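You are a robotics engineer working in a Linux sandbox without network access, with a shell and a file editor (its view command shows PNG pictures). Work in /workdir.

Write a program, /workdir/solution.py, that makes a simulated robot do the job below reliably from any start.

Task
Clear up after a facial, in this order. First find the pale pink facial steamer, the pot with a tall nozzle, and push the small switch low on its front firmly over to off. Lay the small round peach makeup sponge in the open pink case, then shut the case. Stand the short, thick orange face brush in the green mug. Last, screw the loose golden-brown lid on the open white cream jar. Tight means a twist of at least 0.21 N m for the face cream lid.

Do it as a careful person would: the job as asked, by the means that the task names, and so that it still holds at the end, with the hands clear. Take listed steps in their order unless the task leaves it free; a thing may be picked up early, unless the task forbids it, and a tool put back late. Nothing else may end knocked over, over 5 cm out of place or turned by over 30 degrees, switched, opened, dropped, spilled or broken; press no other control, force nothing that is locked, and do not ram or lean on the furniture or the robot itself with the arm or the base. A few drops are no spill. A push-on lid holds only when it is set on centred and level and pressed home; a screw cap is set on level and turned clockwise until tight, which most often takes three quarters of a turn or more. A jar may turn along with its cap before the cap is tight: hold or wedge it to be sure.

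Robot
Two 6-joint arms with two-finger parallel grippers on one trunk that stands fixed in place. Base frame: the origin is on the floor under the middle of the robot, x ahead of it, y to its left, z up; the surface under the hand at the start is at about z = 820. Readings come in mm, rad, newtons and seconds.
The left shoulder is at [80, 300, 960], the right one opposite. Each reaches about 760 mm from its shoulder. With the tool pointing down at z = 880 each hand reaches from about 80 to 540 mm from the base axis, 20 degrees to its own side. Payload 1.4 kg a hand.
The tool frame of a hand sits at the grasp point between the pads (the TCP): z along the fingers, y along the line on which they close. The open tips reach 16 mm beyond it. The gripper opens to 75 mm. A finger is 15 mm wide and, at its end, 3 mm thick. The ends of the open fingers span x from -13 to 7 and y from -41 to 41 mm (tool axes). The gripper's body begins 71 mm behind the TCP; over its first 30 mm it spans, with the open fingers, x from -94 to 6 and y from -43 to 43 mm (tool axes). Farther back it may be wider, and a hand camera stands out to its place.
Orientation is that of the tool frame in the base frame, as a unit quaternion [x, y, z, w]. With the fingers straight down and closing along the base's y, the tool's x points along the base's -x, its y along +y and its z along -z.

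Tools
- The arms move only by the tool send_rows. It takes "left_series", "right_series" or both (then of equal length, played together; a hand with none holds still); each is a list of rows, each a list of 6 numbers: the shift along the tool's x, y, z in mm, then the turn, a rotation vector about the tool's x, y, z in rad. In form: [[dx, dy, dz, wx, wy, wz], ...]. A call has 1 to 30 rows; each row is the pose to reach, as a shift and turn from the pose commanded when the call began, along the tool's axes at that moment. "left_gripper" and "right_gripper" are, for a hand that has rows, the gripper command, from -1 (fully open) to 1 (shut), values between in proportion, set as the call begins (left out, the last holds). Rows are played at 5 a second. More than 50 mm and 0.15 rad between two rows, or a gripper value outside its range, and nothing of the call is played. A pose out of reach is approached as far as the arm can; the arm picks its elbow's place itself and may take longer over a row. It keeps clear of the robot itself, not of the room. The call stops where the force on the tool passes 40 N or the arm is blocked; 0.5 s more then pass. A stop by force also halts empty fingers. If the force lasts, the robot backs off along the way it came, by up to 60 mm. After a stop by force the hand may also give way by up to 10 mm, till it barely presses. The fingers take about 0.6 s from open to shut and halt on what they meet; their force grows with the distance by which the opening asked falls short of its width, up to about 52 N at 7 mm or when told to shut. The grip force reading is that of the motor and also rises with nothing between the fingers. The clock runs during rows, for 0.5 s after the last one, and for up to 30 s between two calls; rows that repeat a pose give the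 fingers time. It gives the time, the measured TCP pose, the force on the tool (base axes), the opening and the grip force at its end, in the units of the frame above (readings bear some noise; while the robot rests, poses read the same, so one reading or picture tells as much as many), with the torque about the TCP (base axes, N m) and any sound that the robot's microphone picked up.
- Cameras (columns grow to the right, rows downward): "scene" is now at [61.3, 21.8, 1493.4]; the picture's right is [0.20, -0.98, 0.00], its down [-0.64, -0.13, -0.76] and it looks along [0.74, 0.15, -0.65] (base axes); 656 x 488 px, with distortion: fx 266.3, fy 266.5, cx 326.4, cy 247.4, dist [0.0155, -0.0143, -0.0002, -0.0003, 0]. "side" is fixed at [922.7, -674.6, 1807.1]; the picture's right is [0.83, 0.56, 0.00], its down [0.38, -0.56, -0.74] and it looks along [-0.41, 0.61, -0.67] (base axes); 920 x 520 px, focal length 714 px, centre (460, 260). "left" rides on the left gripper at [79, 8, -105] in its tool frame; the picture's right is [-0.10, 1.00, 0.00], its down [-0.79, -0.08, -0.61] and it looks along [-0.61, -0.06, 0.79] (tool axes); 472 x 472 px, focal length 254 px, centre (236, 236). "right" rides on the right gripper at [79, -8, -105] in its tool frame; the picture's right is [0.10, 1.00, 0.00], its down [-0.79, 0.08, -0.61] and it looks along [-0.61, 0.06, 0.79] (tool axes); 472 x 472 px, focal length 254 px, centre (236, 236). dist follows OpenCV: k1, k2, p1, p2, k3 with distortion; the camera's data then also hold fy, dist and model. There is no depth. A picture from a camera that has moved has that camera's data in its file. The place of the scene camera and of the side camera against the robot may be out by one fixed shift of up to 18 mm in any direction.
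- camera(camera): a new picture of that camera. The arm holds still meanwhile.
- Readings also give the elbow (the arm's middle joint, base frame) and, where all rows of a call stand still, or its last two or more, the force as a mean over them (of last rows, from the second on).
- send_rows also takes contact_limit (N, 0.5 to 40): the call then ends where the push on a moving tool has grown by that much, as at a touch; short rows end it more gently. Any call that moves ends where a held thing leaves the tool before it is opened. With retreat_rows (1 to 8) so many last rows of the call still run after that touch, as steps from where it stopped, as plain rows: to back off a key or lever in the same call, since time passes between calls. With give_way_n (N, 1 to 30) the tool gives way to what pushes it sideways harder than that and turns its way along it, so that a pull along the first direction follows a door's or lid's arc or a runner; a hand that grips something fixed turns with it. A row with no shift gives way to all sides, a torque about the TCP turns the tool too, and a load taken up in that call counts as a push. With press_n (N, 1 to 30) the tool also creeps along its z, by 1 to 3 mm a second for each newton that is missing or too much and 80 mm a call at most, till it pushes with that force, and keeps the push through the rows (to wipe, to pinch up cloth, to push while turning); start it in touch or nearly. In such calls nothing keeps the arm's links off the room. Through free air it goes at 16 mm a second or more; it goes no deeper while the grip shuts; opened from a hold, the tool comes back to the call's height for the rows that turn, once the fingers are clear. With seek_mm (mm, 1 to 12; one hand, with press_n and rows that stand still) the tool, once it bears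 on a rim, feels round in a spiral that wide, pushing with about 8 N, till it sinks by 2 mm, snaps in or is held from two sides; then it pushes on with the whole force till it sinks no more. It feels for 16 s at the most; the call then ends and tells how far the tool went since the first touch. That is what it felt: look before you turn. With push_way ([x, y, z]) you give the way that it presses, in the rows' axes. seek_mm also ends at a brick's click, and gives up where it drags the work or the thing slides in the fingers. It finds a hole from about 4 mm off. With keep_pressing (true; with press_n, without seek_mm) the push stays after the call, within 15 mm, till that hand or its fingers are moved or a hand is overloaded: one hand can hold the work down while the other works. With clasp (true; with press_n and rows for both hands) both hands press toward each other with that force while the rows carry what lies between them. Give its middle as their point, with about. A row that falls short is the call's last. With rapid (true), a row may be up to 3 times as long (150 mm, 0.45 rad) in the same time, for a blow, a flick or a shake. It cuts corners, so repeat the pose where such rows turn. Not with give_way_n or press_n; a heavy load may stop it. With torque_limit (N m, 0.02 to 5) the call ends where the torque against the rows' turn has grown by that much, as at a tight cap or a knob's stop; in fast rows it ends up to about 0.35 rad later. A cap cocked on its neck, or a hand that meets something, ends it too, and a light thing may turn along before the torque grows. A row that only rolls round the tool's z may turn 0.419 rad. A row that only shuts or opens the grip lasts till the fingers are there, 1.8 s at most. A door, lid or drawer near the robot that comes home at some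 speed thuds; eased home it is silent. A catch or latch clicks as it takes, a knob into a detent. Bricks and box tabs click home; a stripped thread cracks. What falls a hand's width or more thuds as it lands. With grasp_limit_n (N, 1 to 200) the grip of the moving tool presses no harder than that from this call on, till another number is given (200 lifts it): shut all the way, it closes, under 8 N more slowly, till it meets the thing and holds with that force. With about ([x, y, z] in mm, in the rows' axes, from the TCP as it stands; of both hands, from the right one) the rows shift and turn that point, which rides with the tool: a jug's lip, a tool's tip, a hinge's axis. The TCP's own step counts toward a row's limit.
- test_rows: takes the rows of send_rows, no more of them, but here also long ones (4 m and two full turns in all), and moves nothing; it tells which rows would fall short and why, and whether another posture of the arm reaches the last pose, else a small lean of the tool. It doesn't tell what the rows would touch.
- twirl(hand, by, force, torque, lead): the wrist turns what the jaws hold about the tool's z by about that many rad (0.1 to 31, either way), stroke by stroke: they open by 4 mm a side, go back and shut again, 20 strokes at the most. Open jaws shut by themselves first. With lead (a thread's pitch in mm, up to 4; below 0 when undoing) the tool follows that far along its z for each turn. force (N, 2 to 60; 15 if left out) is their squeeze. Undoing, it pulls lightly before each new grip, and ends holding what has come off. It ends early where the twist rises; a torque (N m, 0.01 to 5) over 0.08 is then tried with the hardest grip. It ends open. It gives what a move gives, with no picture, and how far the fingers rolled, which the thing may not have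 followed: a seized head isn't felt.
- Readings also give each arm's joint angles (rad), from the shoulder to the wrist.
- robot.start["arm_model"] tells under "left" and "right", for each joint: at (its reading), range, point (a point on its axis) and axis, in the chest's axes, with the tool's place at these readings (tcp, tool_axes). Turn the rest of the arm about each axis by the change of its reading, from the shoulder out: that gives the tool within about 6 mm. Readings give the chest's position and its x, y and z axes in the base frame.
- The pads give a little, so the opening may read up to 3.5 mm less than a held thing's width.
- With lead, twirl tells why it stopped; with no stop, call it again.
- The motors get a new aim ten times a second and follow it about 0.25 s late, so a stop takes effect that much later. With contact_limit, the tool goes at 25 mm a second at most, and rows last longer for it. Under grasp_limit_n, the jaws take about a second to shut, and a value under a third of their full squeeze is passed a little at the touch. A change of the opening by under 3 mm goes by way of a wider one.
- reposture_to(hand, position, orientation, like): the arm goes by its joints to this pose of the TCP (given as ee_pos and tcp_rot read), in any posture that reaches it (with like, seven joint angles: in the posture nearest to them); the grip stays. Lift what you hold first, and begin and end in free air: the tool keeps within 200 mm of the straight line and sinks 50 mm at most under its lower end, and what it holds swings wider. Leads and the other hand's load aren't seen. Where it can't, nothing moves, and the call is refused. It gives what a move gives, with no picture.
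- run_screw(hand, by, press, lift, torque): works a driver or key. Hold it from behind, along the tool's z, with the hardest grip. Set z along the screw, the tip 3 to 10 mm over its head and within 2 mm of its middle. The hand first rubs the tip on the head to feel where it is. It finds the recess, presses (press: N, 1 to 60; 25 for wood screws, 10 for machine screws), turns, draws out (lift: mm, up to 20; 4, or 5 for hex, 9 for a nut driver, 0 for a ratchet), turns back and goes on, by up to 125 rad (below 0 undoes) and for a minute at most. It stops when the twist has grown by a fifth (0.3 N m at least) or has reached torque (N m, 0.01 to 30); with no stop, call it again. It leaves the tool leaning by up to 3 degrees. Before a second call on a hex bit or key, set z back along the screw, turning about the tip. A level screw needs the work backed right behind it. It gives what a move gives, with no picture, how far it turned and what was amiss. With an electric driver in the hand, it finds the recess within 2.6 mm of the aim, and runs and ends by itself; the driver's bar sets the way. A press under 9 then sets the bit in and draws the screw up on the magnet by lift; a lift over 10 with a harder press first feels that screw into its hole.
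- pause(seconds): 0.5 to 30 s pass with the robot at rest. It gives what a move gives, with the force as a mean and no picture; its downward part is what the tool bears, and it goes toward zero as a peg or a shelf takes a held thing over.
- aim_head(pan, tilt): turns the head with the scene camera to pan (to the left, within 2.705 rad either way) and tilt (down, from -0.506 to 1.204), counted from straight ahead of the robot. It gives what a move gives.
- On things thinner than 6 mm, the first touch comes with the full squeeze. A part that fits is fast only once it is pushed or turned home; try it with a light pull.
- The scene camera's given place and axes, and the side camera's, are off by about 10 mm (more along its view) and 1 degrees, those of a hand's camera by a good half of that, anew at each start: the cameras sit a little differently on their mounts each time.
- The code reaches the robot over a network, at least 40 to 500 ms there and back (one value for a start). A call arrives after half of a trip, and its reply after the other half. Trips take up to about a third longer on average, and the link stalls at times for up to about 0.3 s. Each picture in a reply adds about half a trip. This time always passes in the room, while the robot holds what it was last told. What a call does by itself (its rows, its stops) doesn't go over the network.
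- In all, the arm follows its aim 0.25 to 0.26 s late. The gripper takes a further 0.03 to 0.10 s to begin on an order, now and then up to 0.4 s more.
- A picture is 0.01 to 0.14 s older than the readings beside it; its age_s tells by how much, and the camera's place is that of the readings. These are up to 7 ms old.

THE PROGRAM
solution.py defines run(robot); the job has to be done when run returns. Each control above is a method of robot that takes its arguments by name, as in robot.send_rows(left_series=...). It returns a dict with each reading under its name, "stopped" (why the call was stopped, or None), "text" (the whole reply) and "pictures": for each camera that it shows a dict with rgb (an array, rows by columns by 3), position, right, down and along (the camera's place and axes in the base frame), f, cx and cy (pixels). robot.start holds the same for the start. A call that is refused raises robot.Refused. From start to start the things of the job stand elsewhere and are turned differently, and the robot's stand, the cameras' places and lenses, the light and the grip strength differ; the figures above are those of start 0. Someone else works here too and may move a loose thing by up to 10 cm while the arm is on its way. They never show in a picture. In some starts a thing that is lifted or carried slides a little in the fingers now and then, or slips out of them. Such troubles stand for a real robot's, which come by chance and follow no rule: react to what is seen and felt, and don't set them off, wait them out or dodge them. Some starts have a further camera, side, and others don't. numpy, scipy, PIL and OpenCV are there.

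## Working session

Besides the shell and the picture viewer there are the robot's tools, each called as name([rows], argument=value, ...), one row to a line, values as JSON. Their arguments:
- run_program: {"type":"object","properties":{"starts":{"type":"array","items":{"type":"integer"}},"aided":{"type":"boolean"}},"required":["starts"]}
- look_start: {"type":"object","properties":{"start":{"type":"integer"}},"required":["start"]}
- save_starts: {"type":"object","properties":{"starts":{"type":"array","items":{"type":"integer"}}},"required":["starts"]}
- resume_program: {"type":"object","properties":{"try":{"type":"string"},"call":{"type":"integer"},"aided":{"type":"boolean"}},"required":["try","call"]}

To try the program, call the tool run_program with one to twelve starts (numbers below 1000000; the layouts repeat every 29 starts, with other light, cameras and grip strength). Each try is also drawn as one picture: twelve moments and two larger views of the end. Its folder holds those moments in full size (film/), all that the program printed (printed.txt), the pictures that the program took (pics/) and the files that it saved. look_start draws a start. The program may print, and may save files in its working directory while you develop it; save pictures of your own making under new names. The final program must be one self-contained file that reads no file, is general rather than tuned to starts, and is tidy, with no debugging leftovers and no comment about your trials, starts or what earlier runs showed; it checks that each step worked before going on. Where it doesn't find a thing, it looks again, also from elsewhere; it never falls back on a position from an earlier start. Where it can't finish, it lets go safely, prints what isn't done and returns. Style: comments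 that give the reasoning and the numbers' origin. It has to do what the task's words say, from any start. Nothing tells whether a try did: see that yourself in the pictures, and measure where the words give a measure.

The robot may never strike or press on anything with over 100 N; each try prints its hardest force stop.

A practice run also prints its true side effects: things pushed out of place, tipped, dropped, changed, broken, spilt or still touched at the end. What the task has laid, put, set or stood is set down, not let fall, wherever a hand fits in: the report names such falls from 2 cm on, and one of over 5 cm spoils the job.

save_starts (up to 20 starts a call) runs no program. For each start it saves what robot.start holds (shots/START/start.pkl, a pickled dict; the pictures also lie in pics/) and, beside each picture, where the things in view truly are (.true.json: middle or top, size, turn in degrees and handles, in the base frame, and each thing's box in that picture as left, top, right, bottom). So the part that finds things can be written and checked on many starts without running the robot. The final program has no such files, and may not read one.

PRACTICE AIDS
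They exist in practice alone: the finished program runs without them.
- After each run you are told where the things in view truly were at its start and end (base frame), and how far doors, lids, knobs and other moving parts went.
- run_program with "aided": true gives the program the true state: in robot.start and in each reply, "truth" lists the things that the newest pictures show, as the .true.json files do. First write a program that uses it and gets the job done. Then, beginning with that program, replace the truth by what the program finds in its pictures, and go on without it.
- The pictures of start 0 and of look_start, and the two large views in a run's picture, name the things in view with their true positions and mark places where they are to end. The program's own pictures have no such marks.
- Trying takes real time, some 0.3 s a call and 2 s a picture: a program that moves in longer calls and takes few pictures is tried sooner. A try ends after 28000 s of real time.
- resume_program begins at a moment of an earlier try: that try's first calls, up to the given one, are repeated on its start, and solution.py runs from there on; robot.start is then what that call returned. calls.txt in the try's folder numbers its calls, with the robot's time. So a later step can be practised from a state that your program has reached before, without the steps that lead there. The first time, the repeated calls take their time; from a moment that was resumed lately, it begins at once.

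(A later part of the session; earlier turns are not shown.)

```bash
cd /workdir && cat src/f_arm.py src/g_room.py
```

```text
# -------------------------------------------------------------------------------------------------------- arms

# An arm's errors: each joint's fixed offset, each joint's play, the give of three joints under the arm's weight,
# a shift of the whole arm, and the shift and turn of the camera on its mount.
OFFSET, PLAY, GIVE, SHIFT, MOUNT = slice(0, 6), slice(6, 12), slice(12, 15), slice(15, 18), slice(18, 24)
PLAY_SPREAD = np.array([0.1, 0.1, 0.1, 0.2, 0.25, 0.3]) * DEG
ARM_SPREAD = np.concatenate([np.array([1, 1, 1, 2, 2, 2]) * DEG, PLAY_SPREAD, [0.5 * DEG] * 3, [2] * 3, [5] * 3,
                             [0.5 * DEG] * 3])
# Each joint is a spring to its aim, with dry friction that grows with its load.  The springs (N m a radian) were
# measured by pressing on the counter, the lead that an aim needs to move its joint by small steps to and fro.
STIFFNESS = np.array([80.0, 80, 80, 10, 10, 10])
STICTION, LOAD_STICTION = np.array([0.14, 0.07, 0.1, 0.1, 0.18, 0.18]) * DEG, np.array([0.45, 0.18, 0.28]) * DEG
BLOCKED = np.array([14.2, 14.2, 14.2, 2.2, 2.2, 2.2])  # N m; just beyond, the robot ends a call as blocked
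TIP = np.array([0.0, 0.0, 16.0])


class Arm:
    """One arm.  Its callers speak of true poses; readings and commands are converted here."""

    def __init__(self, robot, side, belief):
        self.robot, self.side, self.belief = robot, side, belief
        self.chain = Chain(robot.start["arm_model"][side], np.array(robot.start["chest position"]))
        self.heard, self.sag, self.surveyed, self.adrift = "", np.zeros(6), set(), False
        self.read(robot.start)
        position, axes = camera_pose(robot.start["pictures"][side])
        self.mount = self.reading[1].T @ (position - self.reading[0]), self.reading[1].T @ axes
        self.aim, self.q_at_picture, self.tips_seen, self.tints, self.held = self.q, self.q, 0, [], None
        belief.put(side, np.zeros(len(ARM_SPREAD)), ARM_SPREAD)

    def read(self, reply):
        self.reading = (np.array(reply[self.side + "_ee_pos"], float),
                        Rotation.from_quat(reply[self.side + "_tcp_rot"]).as_matrix())
        self.q = self.chain.solve(*self.reading)[0]
        self.width, self.force = reply[self.side + "_width"], np.array(reply[self.side + "_wrist_force"])
        self.torque, self.joints = np.array(reply[self.side + "_ft_torque"]), reply[self.side + "_joint angles"]
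        self.heard += str(reply.get("heard") or "")

    @staticmethod
    def levers(q):
        """How hard the arm's weight bears on the shoulder, the elbow and the wrist's pitch."""
        upper, fore, hand = math.cos(q[1]), math.cos(q[1] - q[2]), math.sin(q[1] - q[2] - q[3])
        return np.array([upper + 0.6 * fore + 0.3 * hand, fore + 0.5 * hand, hand])

    def bias(self, q, errors):
        """True joint angles less read ones."""
        return errors[OFFSET] + errors[PLAY] + np.pad(errors[GIVE] * self.levers(q), (1, 2))

    def friction(self, q):
        return STICTION + np.pad(LOAD_STICTION * abs(self.levers(q)), (1, 2))

    def angles(self):
        return self.q + self.bias(self.q, self.belief[self.side])

    def pose(self, errors=None):
        errors = self.belief[self.side] if errors is None else errors
        p, R = self.chain.pose(self.q + self.bias(self.q, errors))
        return p + errors[SHIFT], R

    def mounted(self, errors):
        return self.mount[0] + errors[MOUNT][:3], rot(errors[MOUNT][3:]) @ self.mount[1]

    def eye(self, errors, pose=None):
        (p, R), (position, axes) = pose or self.pose(errors), self.mounted(errors)
        return p + R @ position, R @ axes

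    def view(self, reply=None):
        """A picture from the hand's camera.  The first ones with open jaws also tell how the camera is mounted."""
        view = View((reply or self.robot.camera(camera=self.side))["pictures"][self.side])
        keep = np.ones(len(ARM_SPREAD))
        keep[PLAY] = np.exp(-0.1 - abs(self.q - self.q_at_picture) / 0.3)  # play changes as a joint travels
        self.belief.fade(self.side, keep, ARM_SPREAD * np.sqrt(1 - keep ** 2))
        self.q_at_picture = self.q
        if self.tips_seen < 3 and self.width > 70:
            tips = [fingertip(view, self.mounted(self.belief[self.side]), self.width, side) for side in (-1, 1)]
            if all(tip is not None for tip in tips):
                model = [finger(self.width, side)[2] for side in (-1, 1)]
                self.belief.measure(self.side, lambda e: (view.project(model, self.mounted(e)) - tips).ravel() / 0.8)
                self.tips_seen += 1
        errors = self.belief[self.side]
        for outline in (finger(self.width, -1), finger(self.width, 1), PALM):
            paint(view.blind, view.project(outline, self.mounted(errors)))
        view.blind, view.eye = grown(view.blind, 4 if self.tips_seen else 15), self.eye(errors)
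        view.balance(self.tints)
        return view

    def reaches(self, p, R):
        """Which poses the arm can take, with enough to spare for the arm's errors and its sag."""
        q, spare = self.chain.solve(p, R)
        return (spare > 4) & (self.chain.slack(q) > 3 * DEG)

    def play(self, poses, width=None, push=None, at=TIP):
        """Move through true poses, a row each.

        Each joint's aim leads by its friction.  With `push` it leads also by as much as bends the joint's spring
        till the tool's point `at` exerts that force (one vector, or one for each row).
        """
        errors, aims = self.belief[self.side], []
        goals = [self.chain.solve(p - errors[SHIFT], R)[0] for p, R in poses]
        goals = [q - self.bias(q, errors) for q in goals]
        if push is None:
            last, lead = self.q, np.clip((self.aim - self.q - self.sag) / self.friction(self.q), -1, 1)
        else:
            last, lead = goals[0], np.zeros(6)
        for goal, force in zip(goals, np.broadcast_to(0.0 if push is None else push, (len(goals), 3))):
            moves = abs(goal - last) > 0.06 * DEG
            last, lead = np.where(moves, goal, last), np.where(moves, np.sign(goal - last), lead)
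            torques = self.chain.torques(goal, at, force)
            torques /= max(1, (abs(torques) / BLOCKED).max())
            aims.append(goal + self.sag * (push is None) + lead * self.friction(goal) + torques / STIFFNESS)
        self.send(aims + aims[-1:] * 2, width)  # two rows at rest let the arm catch up before it is read
        if push is None:  # what friction does not explain is sag, and the next move makes it good
            gap, band = self.aim - self.q, self.friction(self.q)
            self.sag = np.clip(np.clip(0.7 * self.sag, gap - band, gap + band), -0.8 * DEG, 0.8 * DEG)

    def send(self, aims, width=None, **options):
        """Send joint aims as rows, which count from the last aim."""
        if width is not None:
            options[self.side + "_gripper"] = float(np.clip(1 - width / 37.5, -1, 1))
        rows = [self.aim]
        for aim in np.clip(aims, *(self.chain.limits + [0.5 * DEG, -0.5 * DEG]).T):
            p, R = self.chain.pose(np.linspace(rows[-1], aim, 9))
            count = math.ceil(max(8 * strides(p, R, 44, 0.13).max(), 1))  # a row may have 50 mm and 0.15 rad
            rows += list(np.linspace(rows[-1], aim, count + 1)[1:])
        for first in range(0, len(rows) - 1, 24):  # 24 rows turn by under half a turn
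            p, R = self.chain.pose(rows[first:first + 25])
            series = np.hstack([(p[1:] - p[0]) @ R[0], rotvec(R[0].T @ R[1:])]).tolist()
            reply = self.robot.send_rows(**{self.side + "_series": series}, **options)
            self.read(reply)
            mishap = reply["stopped"] or ("out of reach" in reply["text"] and "the hand could not get there")
            self.aim, self.adrift = (self.q, True) if mishap else (rows[first + len(series)], self.adrift)
            if self.held and (self.width < self.held.least or "left the tool" in str(mishap)):
                name, self.held = self.held.name, None
                raise Lost(name)
            if mishap:
                raise Trouble(mishap)

    def rebase(self):
        """After a stop the aim that rows count from is only roughly known; a move to a given pose makes it exact."""
        if self.adrift:
            p, R = self.chain.pose(self.aim)
            self.read(self.robot.reposture_to(hand=self.side, position=p.tolist(), like=self.joints,
                                              orientation=Rotation.from_matrix(R).as_quat().tolist()))
            self.adrift = False

    def line(self, p, R=None, step=20.0, **options):
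        self.play(between(self.pose(), (p, self.pose()[1] if R is None else R), step), **options)

    def shift(self, by, **options):
        self.line(self.pose()[0] + by, **options)

    def settle(self, p, R, tolerance=1.0, step=12.0):
        """Go straight to a pose and correct till the readings agree; friction leaves a move 2 to 8 mm short."""
        for tries in range(5):
            self.line(p, R, step)
            now, axes = self.pose()
            if norm(now - p) < tolerance and norm(rotvec(axes @ R.T)) < tolerance * DEG:
                break
            if tries and norm(now - p) > 12:
                raise Trouble("the hand met something")

    def jaws(self, width, **options):
        self.send([self.aim] * 4, width, **options)

    def follow(self, corners, pace=1.0, **options):
        """Move through joint angles, starting and ending gently."""
        q = polyline(corners, 0.01)
        p, R = self.chain.pose(q)
        rows = np.append(0, np.cumsum(strides(p, R, 36, 0.11))) / pace
        count = math.ceil(rows[-1]) + 3
        speed = np.minimum(1, np.minimum(np.arange(count) + 1, count - np.arange(count)) / 3)
        picked = np.minimum(np.searchsorted(rows, np.cumsum(speed) / speed.sum() * rows[-1]), len(q) - 1)
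        self.play(list(zip(p[picked] + self.belief[self.side][SHIFT], R[picked])), **options)


def strides(p, R, length, angle):
    """The steps between successive poses, in units of a length or an angle, whichever gives more."""
    return np.maximum(norm(np.diff(p, axis=0)) / length, norm(rotvec(R[1:] @ R[:-1].transpose(0, 2, 1))) / angle)


def between(start, end, step):
    """Evenly spaced poses from one (left out) to another."""
    (p0, R0), (p, R) = start, end
    turn = rotvec(R @ R0.T)
    count = math.ceil(max(norm(p - p0) / step, norm(turn) / 0.1, 1))
    return [(p0 + t * (p - p0), rot(t * turn) @ R0) for t in np.arange(1, count + 1) / count]


def polyline(corners, step):
    legs = [np.linspace(a, b, math.ceil(abs(b - a).max() / step) + 1, endpoint=False)
            for a, b in zip(corners, corners[1:])]
    return np.vstack(legs + [corners[-1]])
# --------------------------------------------------------------------------------------------------- clearance

def hand_points(width):
    """Points (x, y, z, radius) in the tool frame that cover the fingers, the gripper's body and its camera."""
    rows = []
    for z in (16, 11, 5, -2, -10, -19, -28, -38, -48, -58, -66):
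        back = np.interp(z, [-60, -47, -35, -20, 0, 16], [-94, -88, -57, -41, -23, -8])
        thick = np.interp(z, [-66, -12, 16], [31, 7, 2.5])
        across = np.linspace(back, 7, math.ceil((7 - back) / (6 if z > -15 else 14)) + 1)
        rows += [[x, side * (width / 2 + thick), z, 0] for x in across for side in (-1, 1)]
        rows += [[x, side * (width / 2 + thick / 3), z, 0] for x in (back, 7) for side in (-1, 1) if z < -15]
    rows += [[x, y, z, 10] for x in np.linspace(-84, -2, 6) for y in np.linspace(-37, 37, 5) for z in (-70, -90)]
    rows += [[-44, 0, z, 36] for z in (-115, -140, -166)]
    rows += [[x, 0, -120, 10] for x in (5, 25, 45, 65)] + [[87, 0, -114, 27]]
    return np.array(rows, float)


class Solid:
    """An upright prism with rounded corners, hollow if it has a wall."""

    def __init__(self, foot, axes, half, corner, height, wall=None):
        self.foot, self.axes, self.half, self.corner = foot, axes, np.array(half, float), corner
        self.height, self.wall = height, wall

    def distance(self, points):
        local = (points - self.foot) @ self.axes
        q = abs(local[..., :2]) - self.half + self.corner
        side = norm(np.maximum(q, 0)) + np.minimum(q.max(-1), 0) - self.corner
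        if self.wall:
            side = abs(side + self.wall / 2) - self.wall / 2
        above = abs(local[..., 2] - self.height / 2) - self.height / 2
        return np.hypot(np.maximum(side, 0), np.maximum(above, 0)) + np.minimum(np.maximum(side, above), 0)


def solids(name, pose):
    axes = attitude(pose)

    def post(radius, low, high, x=0.0, y=0.0, wall=None):
        return Solid(place([x, y, low], pose), axes, [radius] * 2, radius, high - low, wall)

    if name == "case":
        lid_axes = axes @ rot([-pose[6], 0, 0])
        return [Solid(pose[:3], axes, [CASE_L, CASE_W], 16, CASE_H, 3),
                Solid(place(swung([0, -1.5, 36], pose[6]), pose), lid_axes, [CASE_L, CASE_W + 1.5], 16, 4.5)]
    if name == "mug":  # the handle, 35 mm deep and lower than the rim, may point any way
        return [post(MUG_R, 0, MUG_H, wall=4), post(MUG_R + 35, 0, MUG_H - 12, wall=38)]
    if name == "brush":
        return [post(15.5, 0, 55), post(10.6, 55, 118)]
    if name == "switch":  # its box, the pot, and the nozzle behind that with its overhanging spout
        return [Solid(place([17, -5, 0], pose), axes, [14, 30], 4, 29),
                post(58, 0, 115, 82, -5), post(30, 0, 260, 150, -5), post(45, 190, 260, 125, -5)]
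    # A lid reaches down to the counter, for the jar that may be under it.
    return [post({"sponge": SPONGE_R, "lid": LID_R, "jar": JAR_R}[name], min(TABLE - pose[2], 0), HEIGHT[name])]


def gaps(arm, p, R, width, obstacles, load=None, floor=TABLE):
    """For each tool pose, how far arm, hand and load stay from the counter and from each obstacle."""
    cloud = hand_points(width) if load is None else np.vstack([hand_points(width), load])
    _, _, elbow, joint, _ = arm.chain.links(arm.chain.solve(p, R)[0])
    forearm = np.stack([joint + t * (elbow - joint) for t in (0, 0.15, 0.3, 0.5)], 1)
    points = np.concatenate([p[:, None] + cloud[:, :3] @ R.transpose(0, 2, 1), forearm], 1)
    radius = np.append(cloud[:, 3], [48, 42, 38, 38])
    table = np.full((len(p), 1 + len(obstacles)), 100.0)
    table[:, 0] = (points[..., 2] - floor - radius).min(1)
    for column, solid in enumerate(obstacles, 1):
        near = norm(p[:, :2] - solid.foot[:2]) < 380
        if near.any():
            table[near, column] = (solid.distance(points[near]) - radius).min(1)
    return table


def clearance(*args, **options):
    return gaps(*args, **options).min(1)


def orientations(leans, tilts=(0,), spacing=10):
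    """Tool axes for every azimuth: leaned about the closing line, with that line tilted out of level."""
    azimuth, lean, tilt = (a * DEG for a in grid(np.arange(0, 360, spacing), leans, tilts))
    return about_z(azimuth) @ rot(np.outer(tilt, [1, 0, 0])) @ tool_axes(0.0, lean), lean, tilt


def strain(arm, p, R):
    """A cost for postures near the end of the reach or near a joint's stop."""
    q, spare = arm.chain.solve(p, R)
    return np.exp(-np.maximum(spare, 0) / 8) + np.exp(-np.maximum(arm.chain.slack(q), 0) / (8 * DEG)) \
        + 0.15 * (q[..., 4] ** 2 + 0.3 * q[..., 5] ** 2)


def cramped(gap, least, ample):
    """A cost for a gap: endless below the least, none from the ample one on."""
    return np.where(gap < least, np.inf, 3 * np.clip((ample - gap) / (ample - least), 0, 1) ** 2)


def cheapest(cost, extra, batch=24):
    """The least of cost + extra(indices), and its index.  `extra` is slow and never negative."""
    order, best = np.argsort(cost), (np.inf, 0)
    for first in range(0, len(order), batch):
        chunk = order[first:first + batch]
        chunk = chunk[cost[chunk] < best[0]]
        if not len(chunk):
            break
        total = cost[chunk] + extra(chunk)
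        best = min(best, (total.min(), chunk[total.argmin()]))
    return best


class Plan:
    """A tool pose at a thing, and the straight way out of it."""

    def __init__(self, cost=np.inf, arm=None, p=None, R=None, out=None):
        self.cost, self.arm, self.p, self.R, self.out = cost, arm, p, R, out
        self.spot = None  # what the pose hung on when it was planned
        self.sequel = None  # what the step does from there on


def plan_contact(arm, p, R, out, cost, width, obstacles, least=2.0, ample=12.0, floor=TABLE - 8, target=None):
    """The cheapest of some contact poses that the arm reaches, enters with room to spare, and sees on its way in.

    The counter is taken as lower than it is, since fingertips are meant to come near it.
    """
    reachable = arm.reaches(p, R) & arm.reaches(p + out, R)
    cost = np.where(reachable, cost + strain(arm, p, R) + 0.5 * strain(arm, p + out, R), np.inf)

    def tightness(k):
        gap = clearance(arm, p[k], R[k], width, obstacles, floor=floor)
        for share in (0.25, 0.5, 0.75, 1):
            free = np.flatnonzero(gap >= least)
            gap[free] = np.minimum(gap[free], clearance(arm, (p[k] + share * out[k])[free], R[k][free], width,
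                                                        obstacles, floor=floor))
        eye, seen = p[k] + out[k] + R[k] @ arm.mount[0], p[k] if target is None else target
        sight = eye + np.linspace(0.15, 0.8, 8)[:, None, None] * (seen - eye)
        free = np.min([np.full(len(k), 20)] + [solid.distance(sight).min(0) for solid in obstacles
                                              if norm((solid.foot - seen)[..., :2]).min() > 45], axis=0)
        return cramped(gap, least, ample) + 3 * np.clip(1 - free / 20, 0, 1)

    total, k = cheapest(cost, tightness)
    return Plan(total, arm, p[k], R[k], out[k]) if total < np.inf else Plan()
```

```bash
cd /workdir && cat src/h_bench.py src/i_hands.py
```

```text
# ------------------------------------------------------------------------------------------- the place of work

OPEN = 75.0
SCENE_SPREAD = np.array([10, 10, 14, 1.2 * DEG, 1.2 * DEG, 1.2 * DEG])  # from the brief
HELD_FREEDOM = np.array([6, 6, 6, 0.06, 0.06, 0.06, 0.001])
Hold = namedtuple("Hold", "height pad width squeeze least most")
THINGS = ("switch", "sponge", "case", "brush", "mug", "lid", "jar")
# For each thing that is carried: the height on it at which it is gripped, the point of the pads (tool x, y, z)
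# that is put there, the jaws' opening on the way in, their squeeze, and the openings that mean a hold.
HOLDS = {
    "sponge": Hold(15.0, [0, 0, 7], 72, 3, 12, 56),
    "brush": Hold(98.0, [-4, 0, 2], 50, 25, 10, 33),
    "lid": Hold(7.0, [-1, 0, 11.5], OPEN, 35, 53, 63),
}


class Grip:
    """A thing in the hand.  Its pose is kept as if the hand were still at `frame`, where it took the thing."""

    def __init__(self, name, pose, frame):
        self.name, self.pose, self.frame, self.least = name, pose, frame, HOLDS[name].least

    def in_tool(self, points):
        return (points - self.frame[0]) @ self.frame[1]

    def point(self, height):
        return self.in_tool(place([0, 0, height], self.pose))

    def axis(self):
        return attitude(self.pose)[:, 2] @ self.frame[1]

    def refit(self, pose, eye):
        """Take a new fit.  The squashed sponge fools it in size and tilt, so for that only a sideways slide counts."""
        if self.name == "sponge":
            was = middle("sponge", self.pose)
            slid, ray = middle("sponge", pose) - was, unit(was - eye)
            slid -= ray * (slid @ ray)
            pose = self.pose + np.append(slid * (norm(slid) > 3), np.zeros(4))
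        self.pose = pose

    def cloud(self):
        points = self.in_tool(np.vstack(shape(self.name, self.pose))[::5])
        return np.column_stack([points, np.zeros(len(points))])


class Bench:
    """The two arms and what is known of the things."""

    def __init__(self, robot):
        self.robot, self.belief = robot, Belief()
        self.arms = [Arm(robot, side, self.belief) for side in ("left", "right")]
        self.belief.put("scene", np.zeros(6), SCENE_SPREAD)
        self.known = set()  # things that stand on the counter by themselves, at a place that is known
        self.put_away, self.parked = set(), set()
        self.view, self.seen = None, set()  # the last picture, and what was found in it
        self.tries, self.jar_home = 0, None

    def __getitem__(self, name):
        return self.belief[name]

    def obstacles(self, *but):
        return [solid for name in self.known - set(but) for solid in solids(name, self[name])]

    # Looking

    def cover(self, view, name):
        """The pixels in which a thing can't show, for the gripper or a nearer thing."""
        def depth(thing):
            return norm(middle(thing, self[thing]) - view.eye[0])

        mask = np.zeros_like(view.blind)
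        for other in self.known - {name}:
            ahead = ((np.vstack(shape(other, self[other])) - view.eye[0]) @ view.eye[1][:, 2]).min() > 10
            if name in self.known and ahead and depth(other) < depth(name):
                for hull in hulls(view, other, self[other]):
                    paint(mask, hull)
        return grown(mask, 2) | view.blind

    def spot(self, view, name, wanted):
        """A sighting of a thing at its known place, or as far from it as someone may have shoved it."""
        hidden = self.cover(view, name)
        shown = view.shows(view.project(np.vstack(shape(name, self[name]))), hidden).mean()
        sighting = find(view, name, self[name], 45, hidden) if shown > 0.25 else None
        if (wanted or shown > 0.8) and merit(sighting) < 1.5:
            other = find(view, name, self[name], 150, hidden, turned=wanted, support=0.6)
            if merit(other) > merit(sighting) + 0.1:
                sighting = other
                if norm(other.pose[3:6] - self[name][3:6]) > 0.6:
                    self.enter(name, other.pose)
        return sighting

    def learn(self, view, camera, eye_of, wanted, lost):
        """Match a picture against all that should show in it.  Returns the names of the things that were seen.

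        `lost` things are looked for everywhere, and with each failed try a poorer match will do.
        """
        sightings = [self.spot(view, name, name in wanted) for name in sorted(self.known)]
        for name in lost:
            hinge = self[name][6] if name in self.belief else {"case": 100 * DEG, "switch": 9 * DEG}.get(name, 0)
            sightings.append(find(view, name, standing(520, 180, 0, hinge), 520, view.blind, turned=True,
                                  support=0.7 - 0.05 * self.tries))
            if sightings[-1]:
                self.enter(name, sightings[-1].pose)
        sightings = [s for s in sightings if s]
        sure = {s.name for s in sightings if s.name in wanted or merit(s) > 1.6}
        sightings = self.belief.absorb(camera, eye_of, sightings, sure)
        view.eye, self.view = eye_of(self[camera]), view
        return {s.name for s in sightings}

    def enter(self, name, pose):
        """Take note of a thing that rests on the counter."""
        lying = abs(pose[4]) > 1
        self.belief.put(name, [*pose[:2], TABLE + 15.5 * lying, 0, 92 * DEG * lying, *pose[5:]],
                        ON_COUNTER + np.array([0, 0, 3, 0, 0.05, 0, 0]) * lying)
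        self.known.add(name)

    def overview(self, lost=()):
        """Look with the head's camera, the arms out of its way."""
        for arm in self.arms:
            self.park(arm)
        view = View(self.robot.camera(camera="scene")["pictures"]["scene"])
        position, axes = view.eye

        def eye_of(errors):
            return position + errors[:3], axes @ rot(errors[3:])

        view.eye = eye_of(self["scene"])
        view.balance([])
        return self.learn(view, "scene", eye_of, (), lost)

    def look(self, arm, *wanted, lost=()):
        """Look with a hand's camera.  A held thing is measured too, and counts as seen only if it is still there."""
        view, seen, grip = arm.view(), set(), arm.held
        if grip:
            view.eye = arm.eye(self[arm.side], grip.frame)
            # The pads keep it centred and square to their closing line; it can slide and swing between them.
            sighting = find(view, grip.name, grip.pose, 40, view.blind, freedom=HELD_FREEDOM)
            if sighting:
                seen = {grip.name}
                grip.refit(sighting.pose, view.eye[0])
            mask = np.zeros_like(view.blind)
            for hull in hulls(view, grip.name, grip.pose):
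                paint(mask, hull)
            view.blind, view.eye = view.blind | grown(mask, 3), arm.eye(self[arm.side])
        self.seen = seen | self.learn(view, arm.side, arm.eye, wanted, lost)
        arm.surveyed |= {name for name in self.seen - seen if norm(self[name][:3] - view.eye[0]) < 360}
        return self.seen

    # Moving about

    def posture(self, arm, swing, radius=300.0, height=1030.0):
        """A raised posture, drawn in, with the arm's plane swung away from straight ahead to its own side."""
        azimuth = math.copysign(swing, arm.chain.foot[1])
        return np.append((arm.chain.foot + radius * heading(azimuth))[:2], height), tool_axes(azimuth, 12 * DEG)

    def park(self, arm):
        if arm not in self.parked:
            self.travel(arm, *self.posture(arm, 0))
            arm.follow([arm.angles(), arm.chain.solve(*self.posture(arm, 85 * DEG, 255))[0]])
            self.parked.add(arm)

    def travel(self, arm, p, R, width=None):
        """Go to a pose by the lowest way that keeps clear of the things.  Only one arm is out at a time."""
        if arm in self.parked:
            for other in self.arms:
                self.park(other)
            arm.follow([arm.angles(), arm.chain.solve(*self.posture(arm, 0))[0]])
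            self.parked.remove(arm)
        load, obstacles = arm.held and arm.held.cloud(), self.obstacles()

        def room(q):  # the counter counts as 35 mm higher, for low clutter that isn't looked for
            return gaps(arm, *arm.chain.pose(q), max(arm.width, width or 0), obstacles, load, TABLE + 35)

        def raised(p, R):
            inward = unit((arm.chain.foot - p) * [1, 1, 0])
            for height in (0, 35, 70, 110, 160):
                spots = p + height * (UP + np.outer([0, 0.3, 0.6, 1, 1.5], inward))
                reached = arm.reaches(spots, np.tile(R, (len(spots), 1, 1))) | (height == 0)
                if reached.any():
                    yield height, arm.chain.solve(spots[reached.argmax()], R)[0]

        ups, downs = list(raised(*arm.pose())), list(raised(p, R))
        start, end = ups[0][1], downs[0][1]
        first, last = room(np.array([start, end])) - 3
        ways = sorted(((h0 + h1, [start, a, b, end]) for h0, a in ups for h1, b in downs), key=lambda way: way[0])
        for demand in (1.0, 0.5, 0.2):
            for _, corners in ways:
                q = polyline(corners, 0.04)
                track = arm.chain.pose(q)[0][:, None]
                # 30 mm of room are asked for, but less near the ends, which may lie close to things.
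                need = np.minimum(first + 0.25 * norm(track - track[0]), last + 0.25 * norm(track - p))
                if (room(q) >= np.minimum(need, demand * np.minimum(need, 30))).all():
                    return arm.follow(corners, (0.7 if arm.held else 1.0) * (0.5 + demand / 2), width=width)
        raise Trouble("there is no clear way for the hand")

    def inspect(self, point, distance=130.0, arms=None):
        """Bring a hand to where its camera looks down on a point, and return that arm."""
        leans, rolls, spans = grid(np.arange(-10, 61, 10) * DEG, np.arange(-90, 91, 30) * DEG, [0, 40, 80])
        plans = []
        for arm in arms or self.arms:
            R = tool_axes(math.atan2(*(point - arm.chain.foot)[1::-1]), leans, rolls)
            cost = 2 * leans ** 2 + 0.3 * rolls ** 2 + spans / 60 + 0.7 * (arm in self.parked)
            least = 20 if arm.surveyed else 45  # an arm that has seen nothing yet may be 25 mm off its readings
            plans.append(plan_contact(arm, point - (distance + spans[:, None]) * R[:, :, 2], R, np.zeros((len(R), 3)),
                                      cost, OPEN, self.obstacles(), least, least + 20, target=point))
        plan = min(plans, key=lambda plan: plan.cost)
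        if plan.cost == np.inf:
            raise Trouble("there is no place to look from")
        self.travel(plan.arm, plan.p, plan.R, None if plan.arm.held else OPEN)
        return plan.arm

    def survey(self, arm, *names):
        """Look from above at those things that an arm has not yet seen from near by."""
        for name in names:
            if name in self.known and name not in arm.surveyed:
                if name not in self.look(self.inspect(self[name][:3], 170, [arm]), name):
                    raise Lost(name)
                arm.surveyed.add(name)

    def search(self, *names):
        """Look for those things whose places are not known, also from elsewhere.  Returns what is still missing."""
        def missing():
            return [name for name in names if name not in self.known]

        for pan, tilt in ((0.3, 0.9), (0.0, 0.75)):
            if missing():
                self.robot.aim_head(pan=pan, tilt=tilt)
                self.belief.fade("scene", 0.7, 0.7 * SCENE_SPREAD)  # part of its error turns with the head
                self.overview(lost=[name for name in THINGS if name not in self.known | self.put_away])
        for x, y in ((520, 200), (480, 420), (660, 200), (500, 0), (400, 200), (620, 400), (620, -30), (480, -200)):
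            if missing():
                self.look(self.inspect(np.array([x, y, TABLE]), 200), lost=missing())
        return missing()

    def need(self, *names):
        for name in self.search(*names):
            raise Lost(name)
# ------------------------------------------------------------------------------------- approaching and carrying

FRONT = 400.0  # the hands start over the counter about this far ahead; nearer than that it may end


def anchor(bench, arm, name, R):
    """What a contact with a thing hangs on: that thing's place, less the place of what is in the hand."""
    return middle(name, bench[name]) - (R @ arm.held.point(0) if arm.held else 0)


def aimed(bench, plan, name):
    """A plan's contact point, kept with its thing as the pictures correct that thing's place."""
    return plan.p + anchor(bench, plan.arm, name, plan.R) - plan.spot


def approach(bench, name, planner, width=None, stops=(1.0, 0.45)):
    """Bring a hand up to a thing by stages, looking at each, and plan anew if the thing has been moved."""
    for _ in range(6):
        plan = planner()
        if plan.cost == np.inf:
            raise Trouble(f"there is no way to get a hand at the {name}")
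        if name not in plan.arm.surveyed:
            bench.survey(plan.arm, name)
            continue
        arm, turn, axis = plan.arm, bench[name][5], plan.arm.held and plan.arm.held.axis()
        plan.spot = anchor(bench, arm, name, plan.R)
        bench.travel(arm, plan.p + plan.out, plan.R, width)
        for stage, share in enumerate(stops):
            if stage:
                arm.settle(aimed(bench, plan, name) + share * plan.out, plan.R, 2.0)
            before = aimed(bench, plan, name)
            if name not in bench.look(arm, name):
                arm.line(plan.p + plan.out, plan.R)
                bench.look(bench.inspect(middle(name, bench[name])), name)
                if name not in bench.seen:
                    raise Lost(name)
                break
            turned = name == "case" and abs(bench[name][5] - turn) > 6 * DEG
            swung = arm.held and norm(arm.held.axis() - axis) > 7 * DEG
            if norm(aimed(bench, plan, name) - before) > (6 if stage else 15) or turned or swung:
                arm.line(plan.p + plan.out, plan.R)
                bench.look(arm, name)  # someone may still have been pushing it
                break
        else:
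            return plan
    raise Trouble(f"the {name} does not keep still")


def plan_pick(bench, name, leans, follow_up):
    """The best grip on a thing, by either hand, counting what `follow_up` says it costs to put it down."""
    hold, pose = HOLDS[name], bench[name]
    (R, lean, _), pad = orientations(leans), hold.pad
    if abs(pose[4]) > 1:  # a lying brush is taken across its length
        square = abs(R[:, :, 1] @ attitude(pose)[:, 2]) < 0.1
        R, lean, pad = R[square], lean[square], [0, 0, 9]
    p = place([0, 0, hold.height], pose) - R @ pad
    out = 60 * unit(UP * 0.5 - R[:, :, 2])
    # Grips that hold the thing alike differ only in how easy they are to reach.
    alike = np.round(R[:, :, 0] @ attitude(pose)[:, 2] * 4) * (abs(pose[4]) > 1) + 100 * lean
    plans = [plan_contact(arm, p[k], R[k], out[k], 0.3 * (arm in bench.parked), hold.width, bench.obstacles(name),
                          least=5, ample=20, floor=TABLE - 18)
             for arm in bench.arms for k in (alike == kind for kind in np.unique(alike))]
    total, k = cheapest(np.array([plan.cost for plan in plans]), batch=1, extra=lambda ks: [
        follow_up(bench, plans[k].arm, Grip(name, pose, (plans[k].p, plans[k].R))).cost for k in ks])
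    plans[k].cost = total
    return plans[k]


def take(bench, name, planner, squeeze=None):
    """Close a hand on a thing where it stands."""
    hold = HOLDS[name]
    plan = approach(bench, name, planner, hold.width)
    arm = plan.arm
    arm.settle(aimed(bench, plan, name) + 0.15 * plan.out, plan.R, 1.5)
    arm.settle(aimed(bench, plan, name), plan.R)
    arm.jaws(0, grasp_limit_n=squeeze or hold.squeeze)
    if not hold.least < arm.width < hold.most:
        raise Lost(name)
    pose, (p, R) = bench[name], arm.pose()
    pose[:3] -= R[:, 1] * ((place([0, 0, hold.height], pose) - p) @ R[:, 1])  # the jaws centre it
    arm.held = Grip(name, pose, (p, R))
    bench.known.remove(name)
    return plan


def pick(bench, name, leans, follow_up):
    plan = take(bench, name, lambda: plan_pick(bench, name, leans, follow_up))
    plan.arm.shift(0.4 * plan.out + 5 * UP, step=8)
    return plan.arm


def release(arm, width, way):
    """Open the jaws and draw the hand off.  Returns where the thing was left."""
    grip, (p, R), arm.held = arm.held, arm.pose(), None
    arm.jaws(width)
    arm.shift(way, step=8)
    return p + R @ grip.point(0)


def uprights(grip, R, allowed):
    """Of some tool axes, those that hold a thing within an angle of upright or nearly; the latter are righted."""
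    axis = R @ grip.axis()
    tilt = np.arccos(np.clip(axis[:, 2], -1, 1))
    excess = np.maximum(tilt - allowed, 0)
    keep = excess < 6 * DEG
    return (rot(unit(np.cross(axis, UP)) * excess[:, None]) @ R)[keep], (tilt - excess)[keep]


def plan_set_down(bench, arm, grip, wish):
    """The free place on the counter nearest to a wish where a held thing can be left, upright if it can be."""
    spots = np.column_stack(grid(np.arange(FRONT + 30, 640, 30), np.arange(-120, 400, 30), [TABLE + 15]))
    obstacles = bench.obstacles(grip.name)
    room = np.min([solid.distance(spots) for solid in obstacles] + [np.full(len(spots), 100)], axis=0)
    cost = norm(spots[:, :2] - wish[:2]) / 100 + cramped(room, 50, 100)
    best = np.argsort(cost)[:12]
    R = orientations(np.arange(-10, 56, 5), spacing=15)[0]
    level = uprights(grip, R, 0)[0]
    R = level if len(level) else R
    k, j = grid(best, np.arange(len(R)))
    lowest = (grip.cloud()[:, :3] @ R[:, 2].T).min(0)
    p = spots[k] - R[j] @ grip.point(HEIGHT[grip.name] / 2)
    p[:, 2] = TABLE - lowest[j]
    return plan_contact(arm, p, R[j], 50 * unit(UP - R[j][:, :, 2]), cost[k], OPEN, obstacles, 5, 20, TABLE - 18)


def set_down(bench, arm, wish):
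    name, plan = arm.held.name, plan_set_down(bench, arm, arm.held, wish)
    if plan.cost == np.inf:
        raise Trouble(f"there is no place to set the {name} down")
    bench.travel(arm, plan.p + plan.out, plan.R)
    arm.settle(plan.p + 0.15 * plan.out, plan.R, 2.0)
    arm.line(plan.p - 2 * UP, plan.R, 4)
    bench.enter(name, standing(*release(arm, HOLDS[name].width, plan.out)[:2]))
    if name not in bench.look(arm, name):
        bench.known.remove(name)
```

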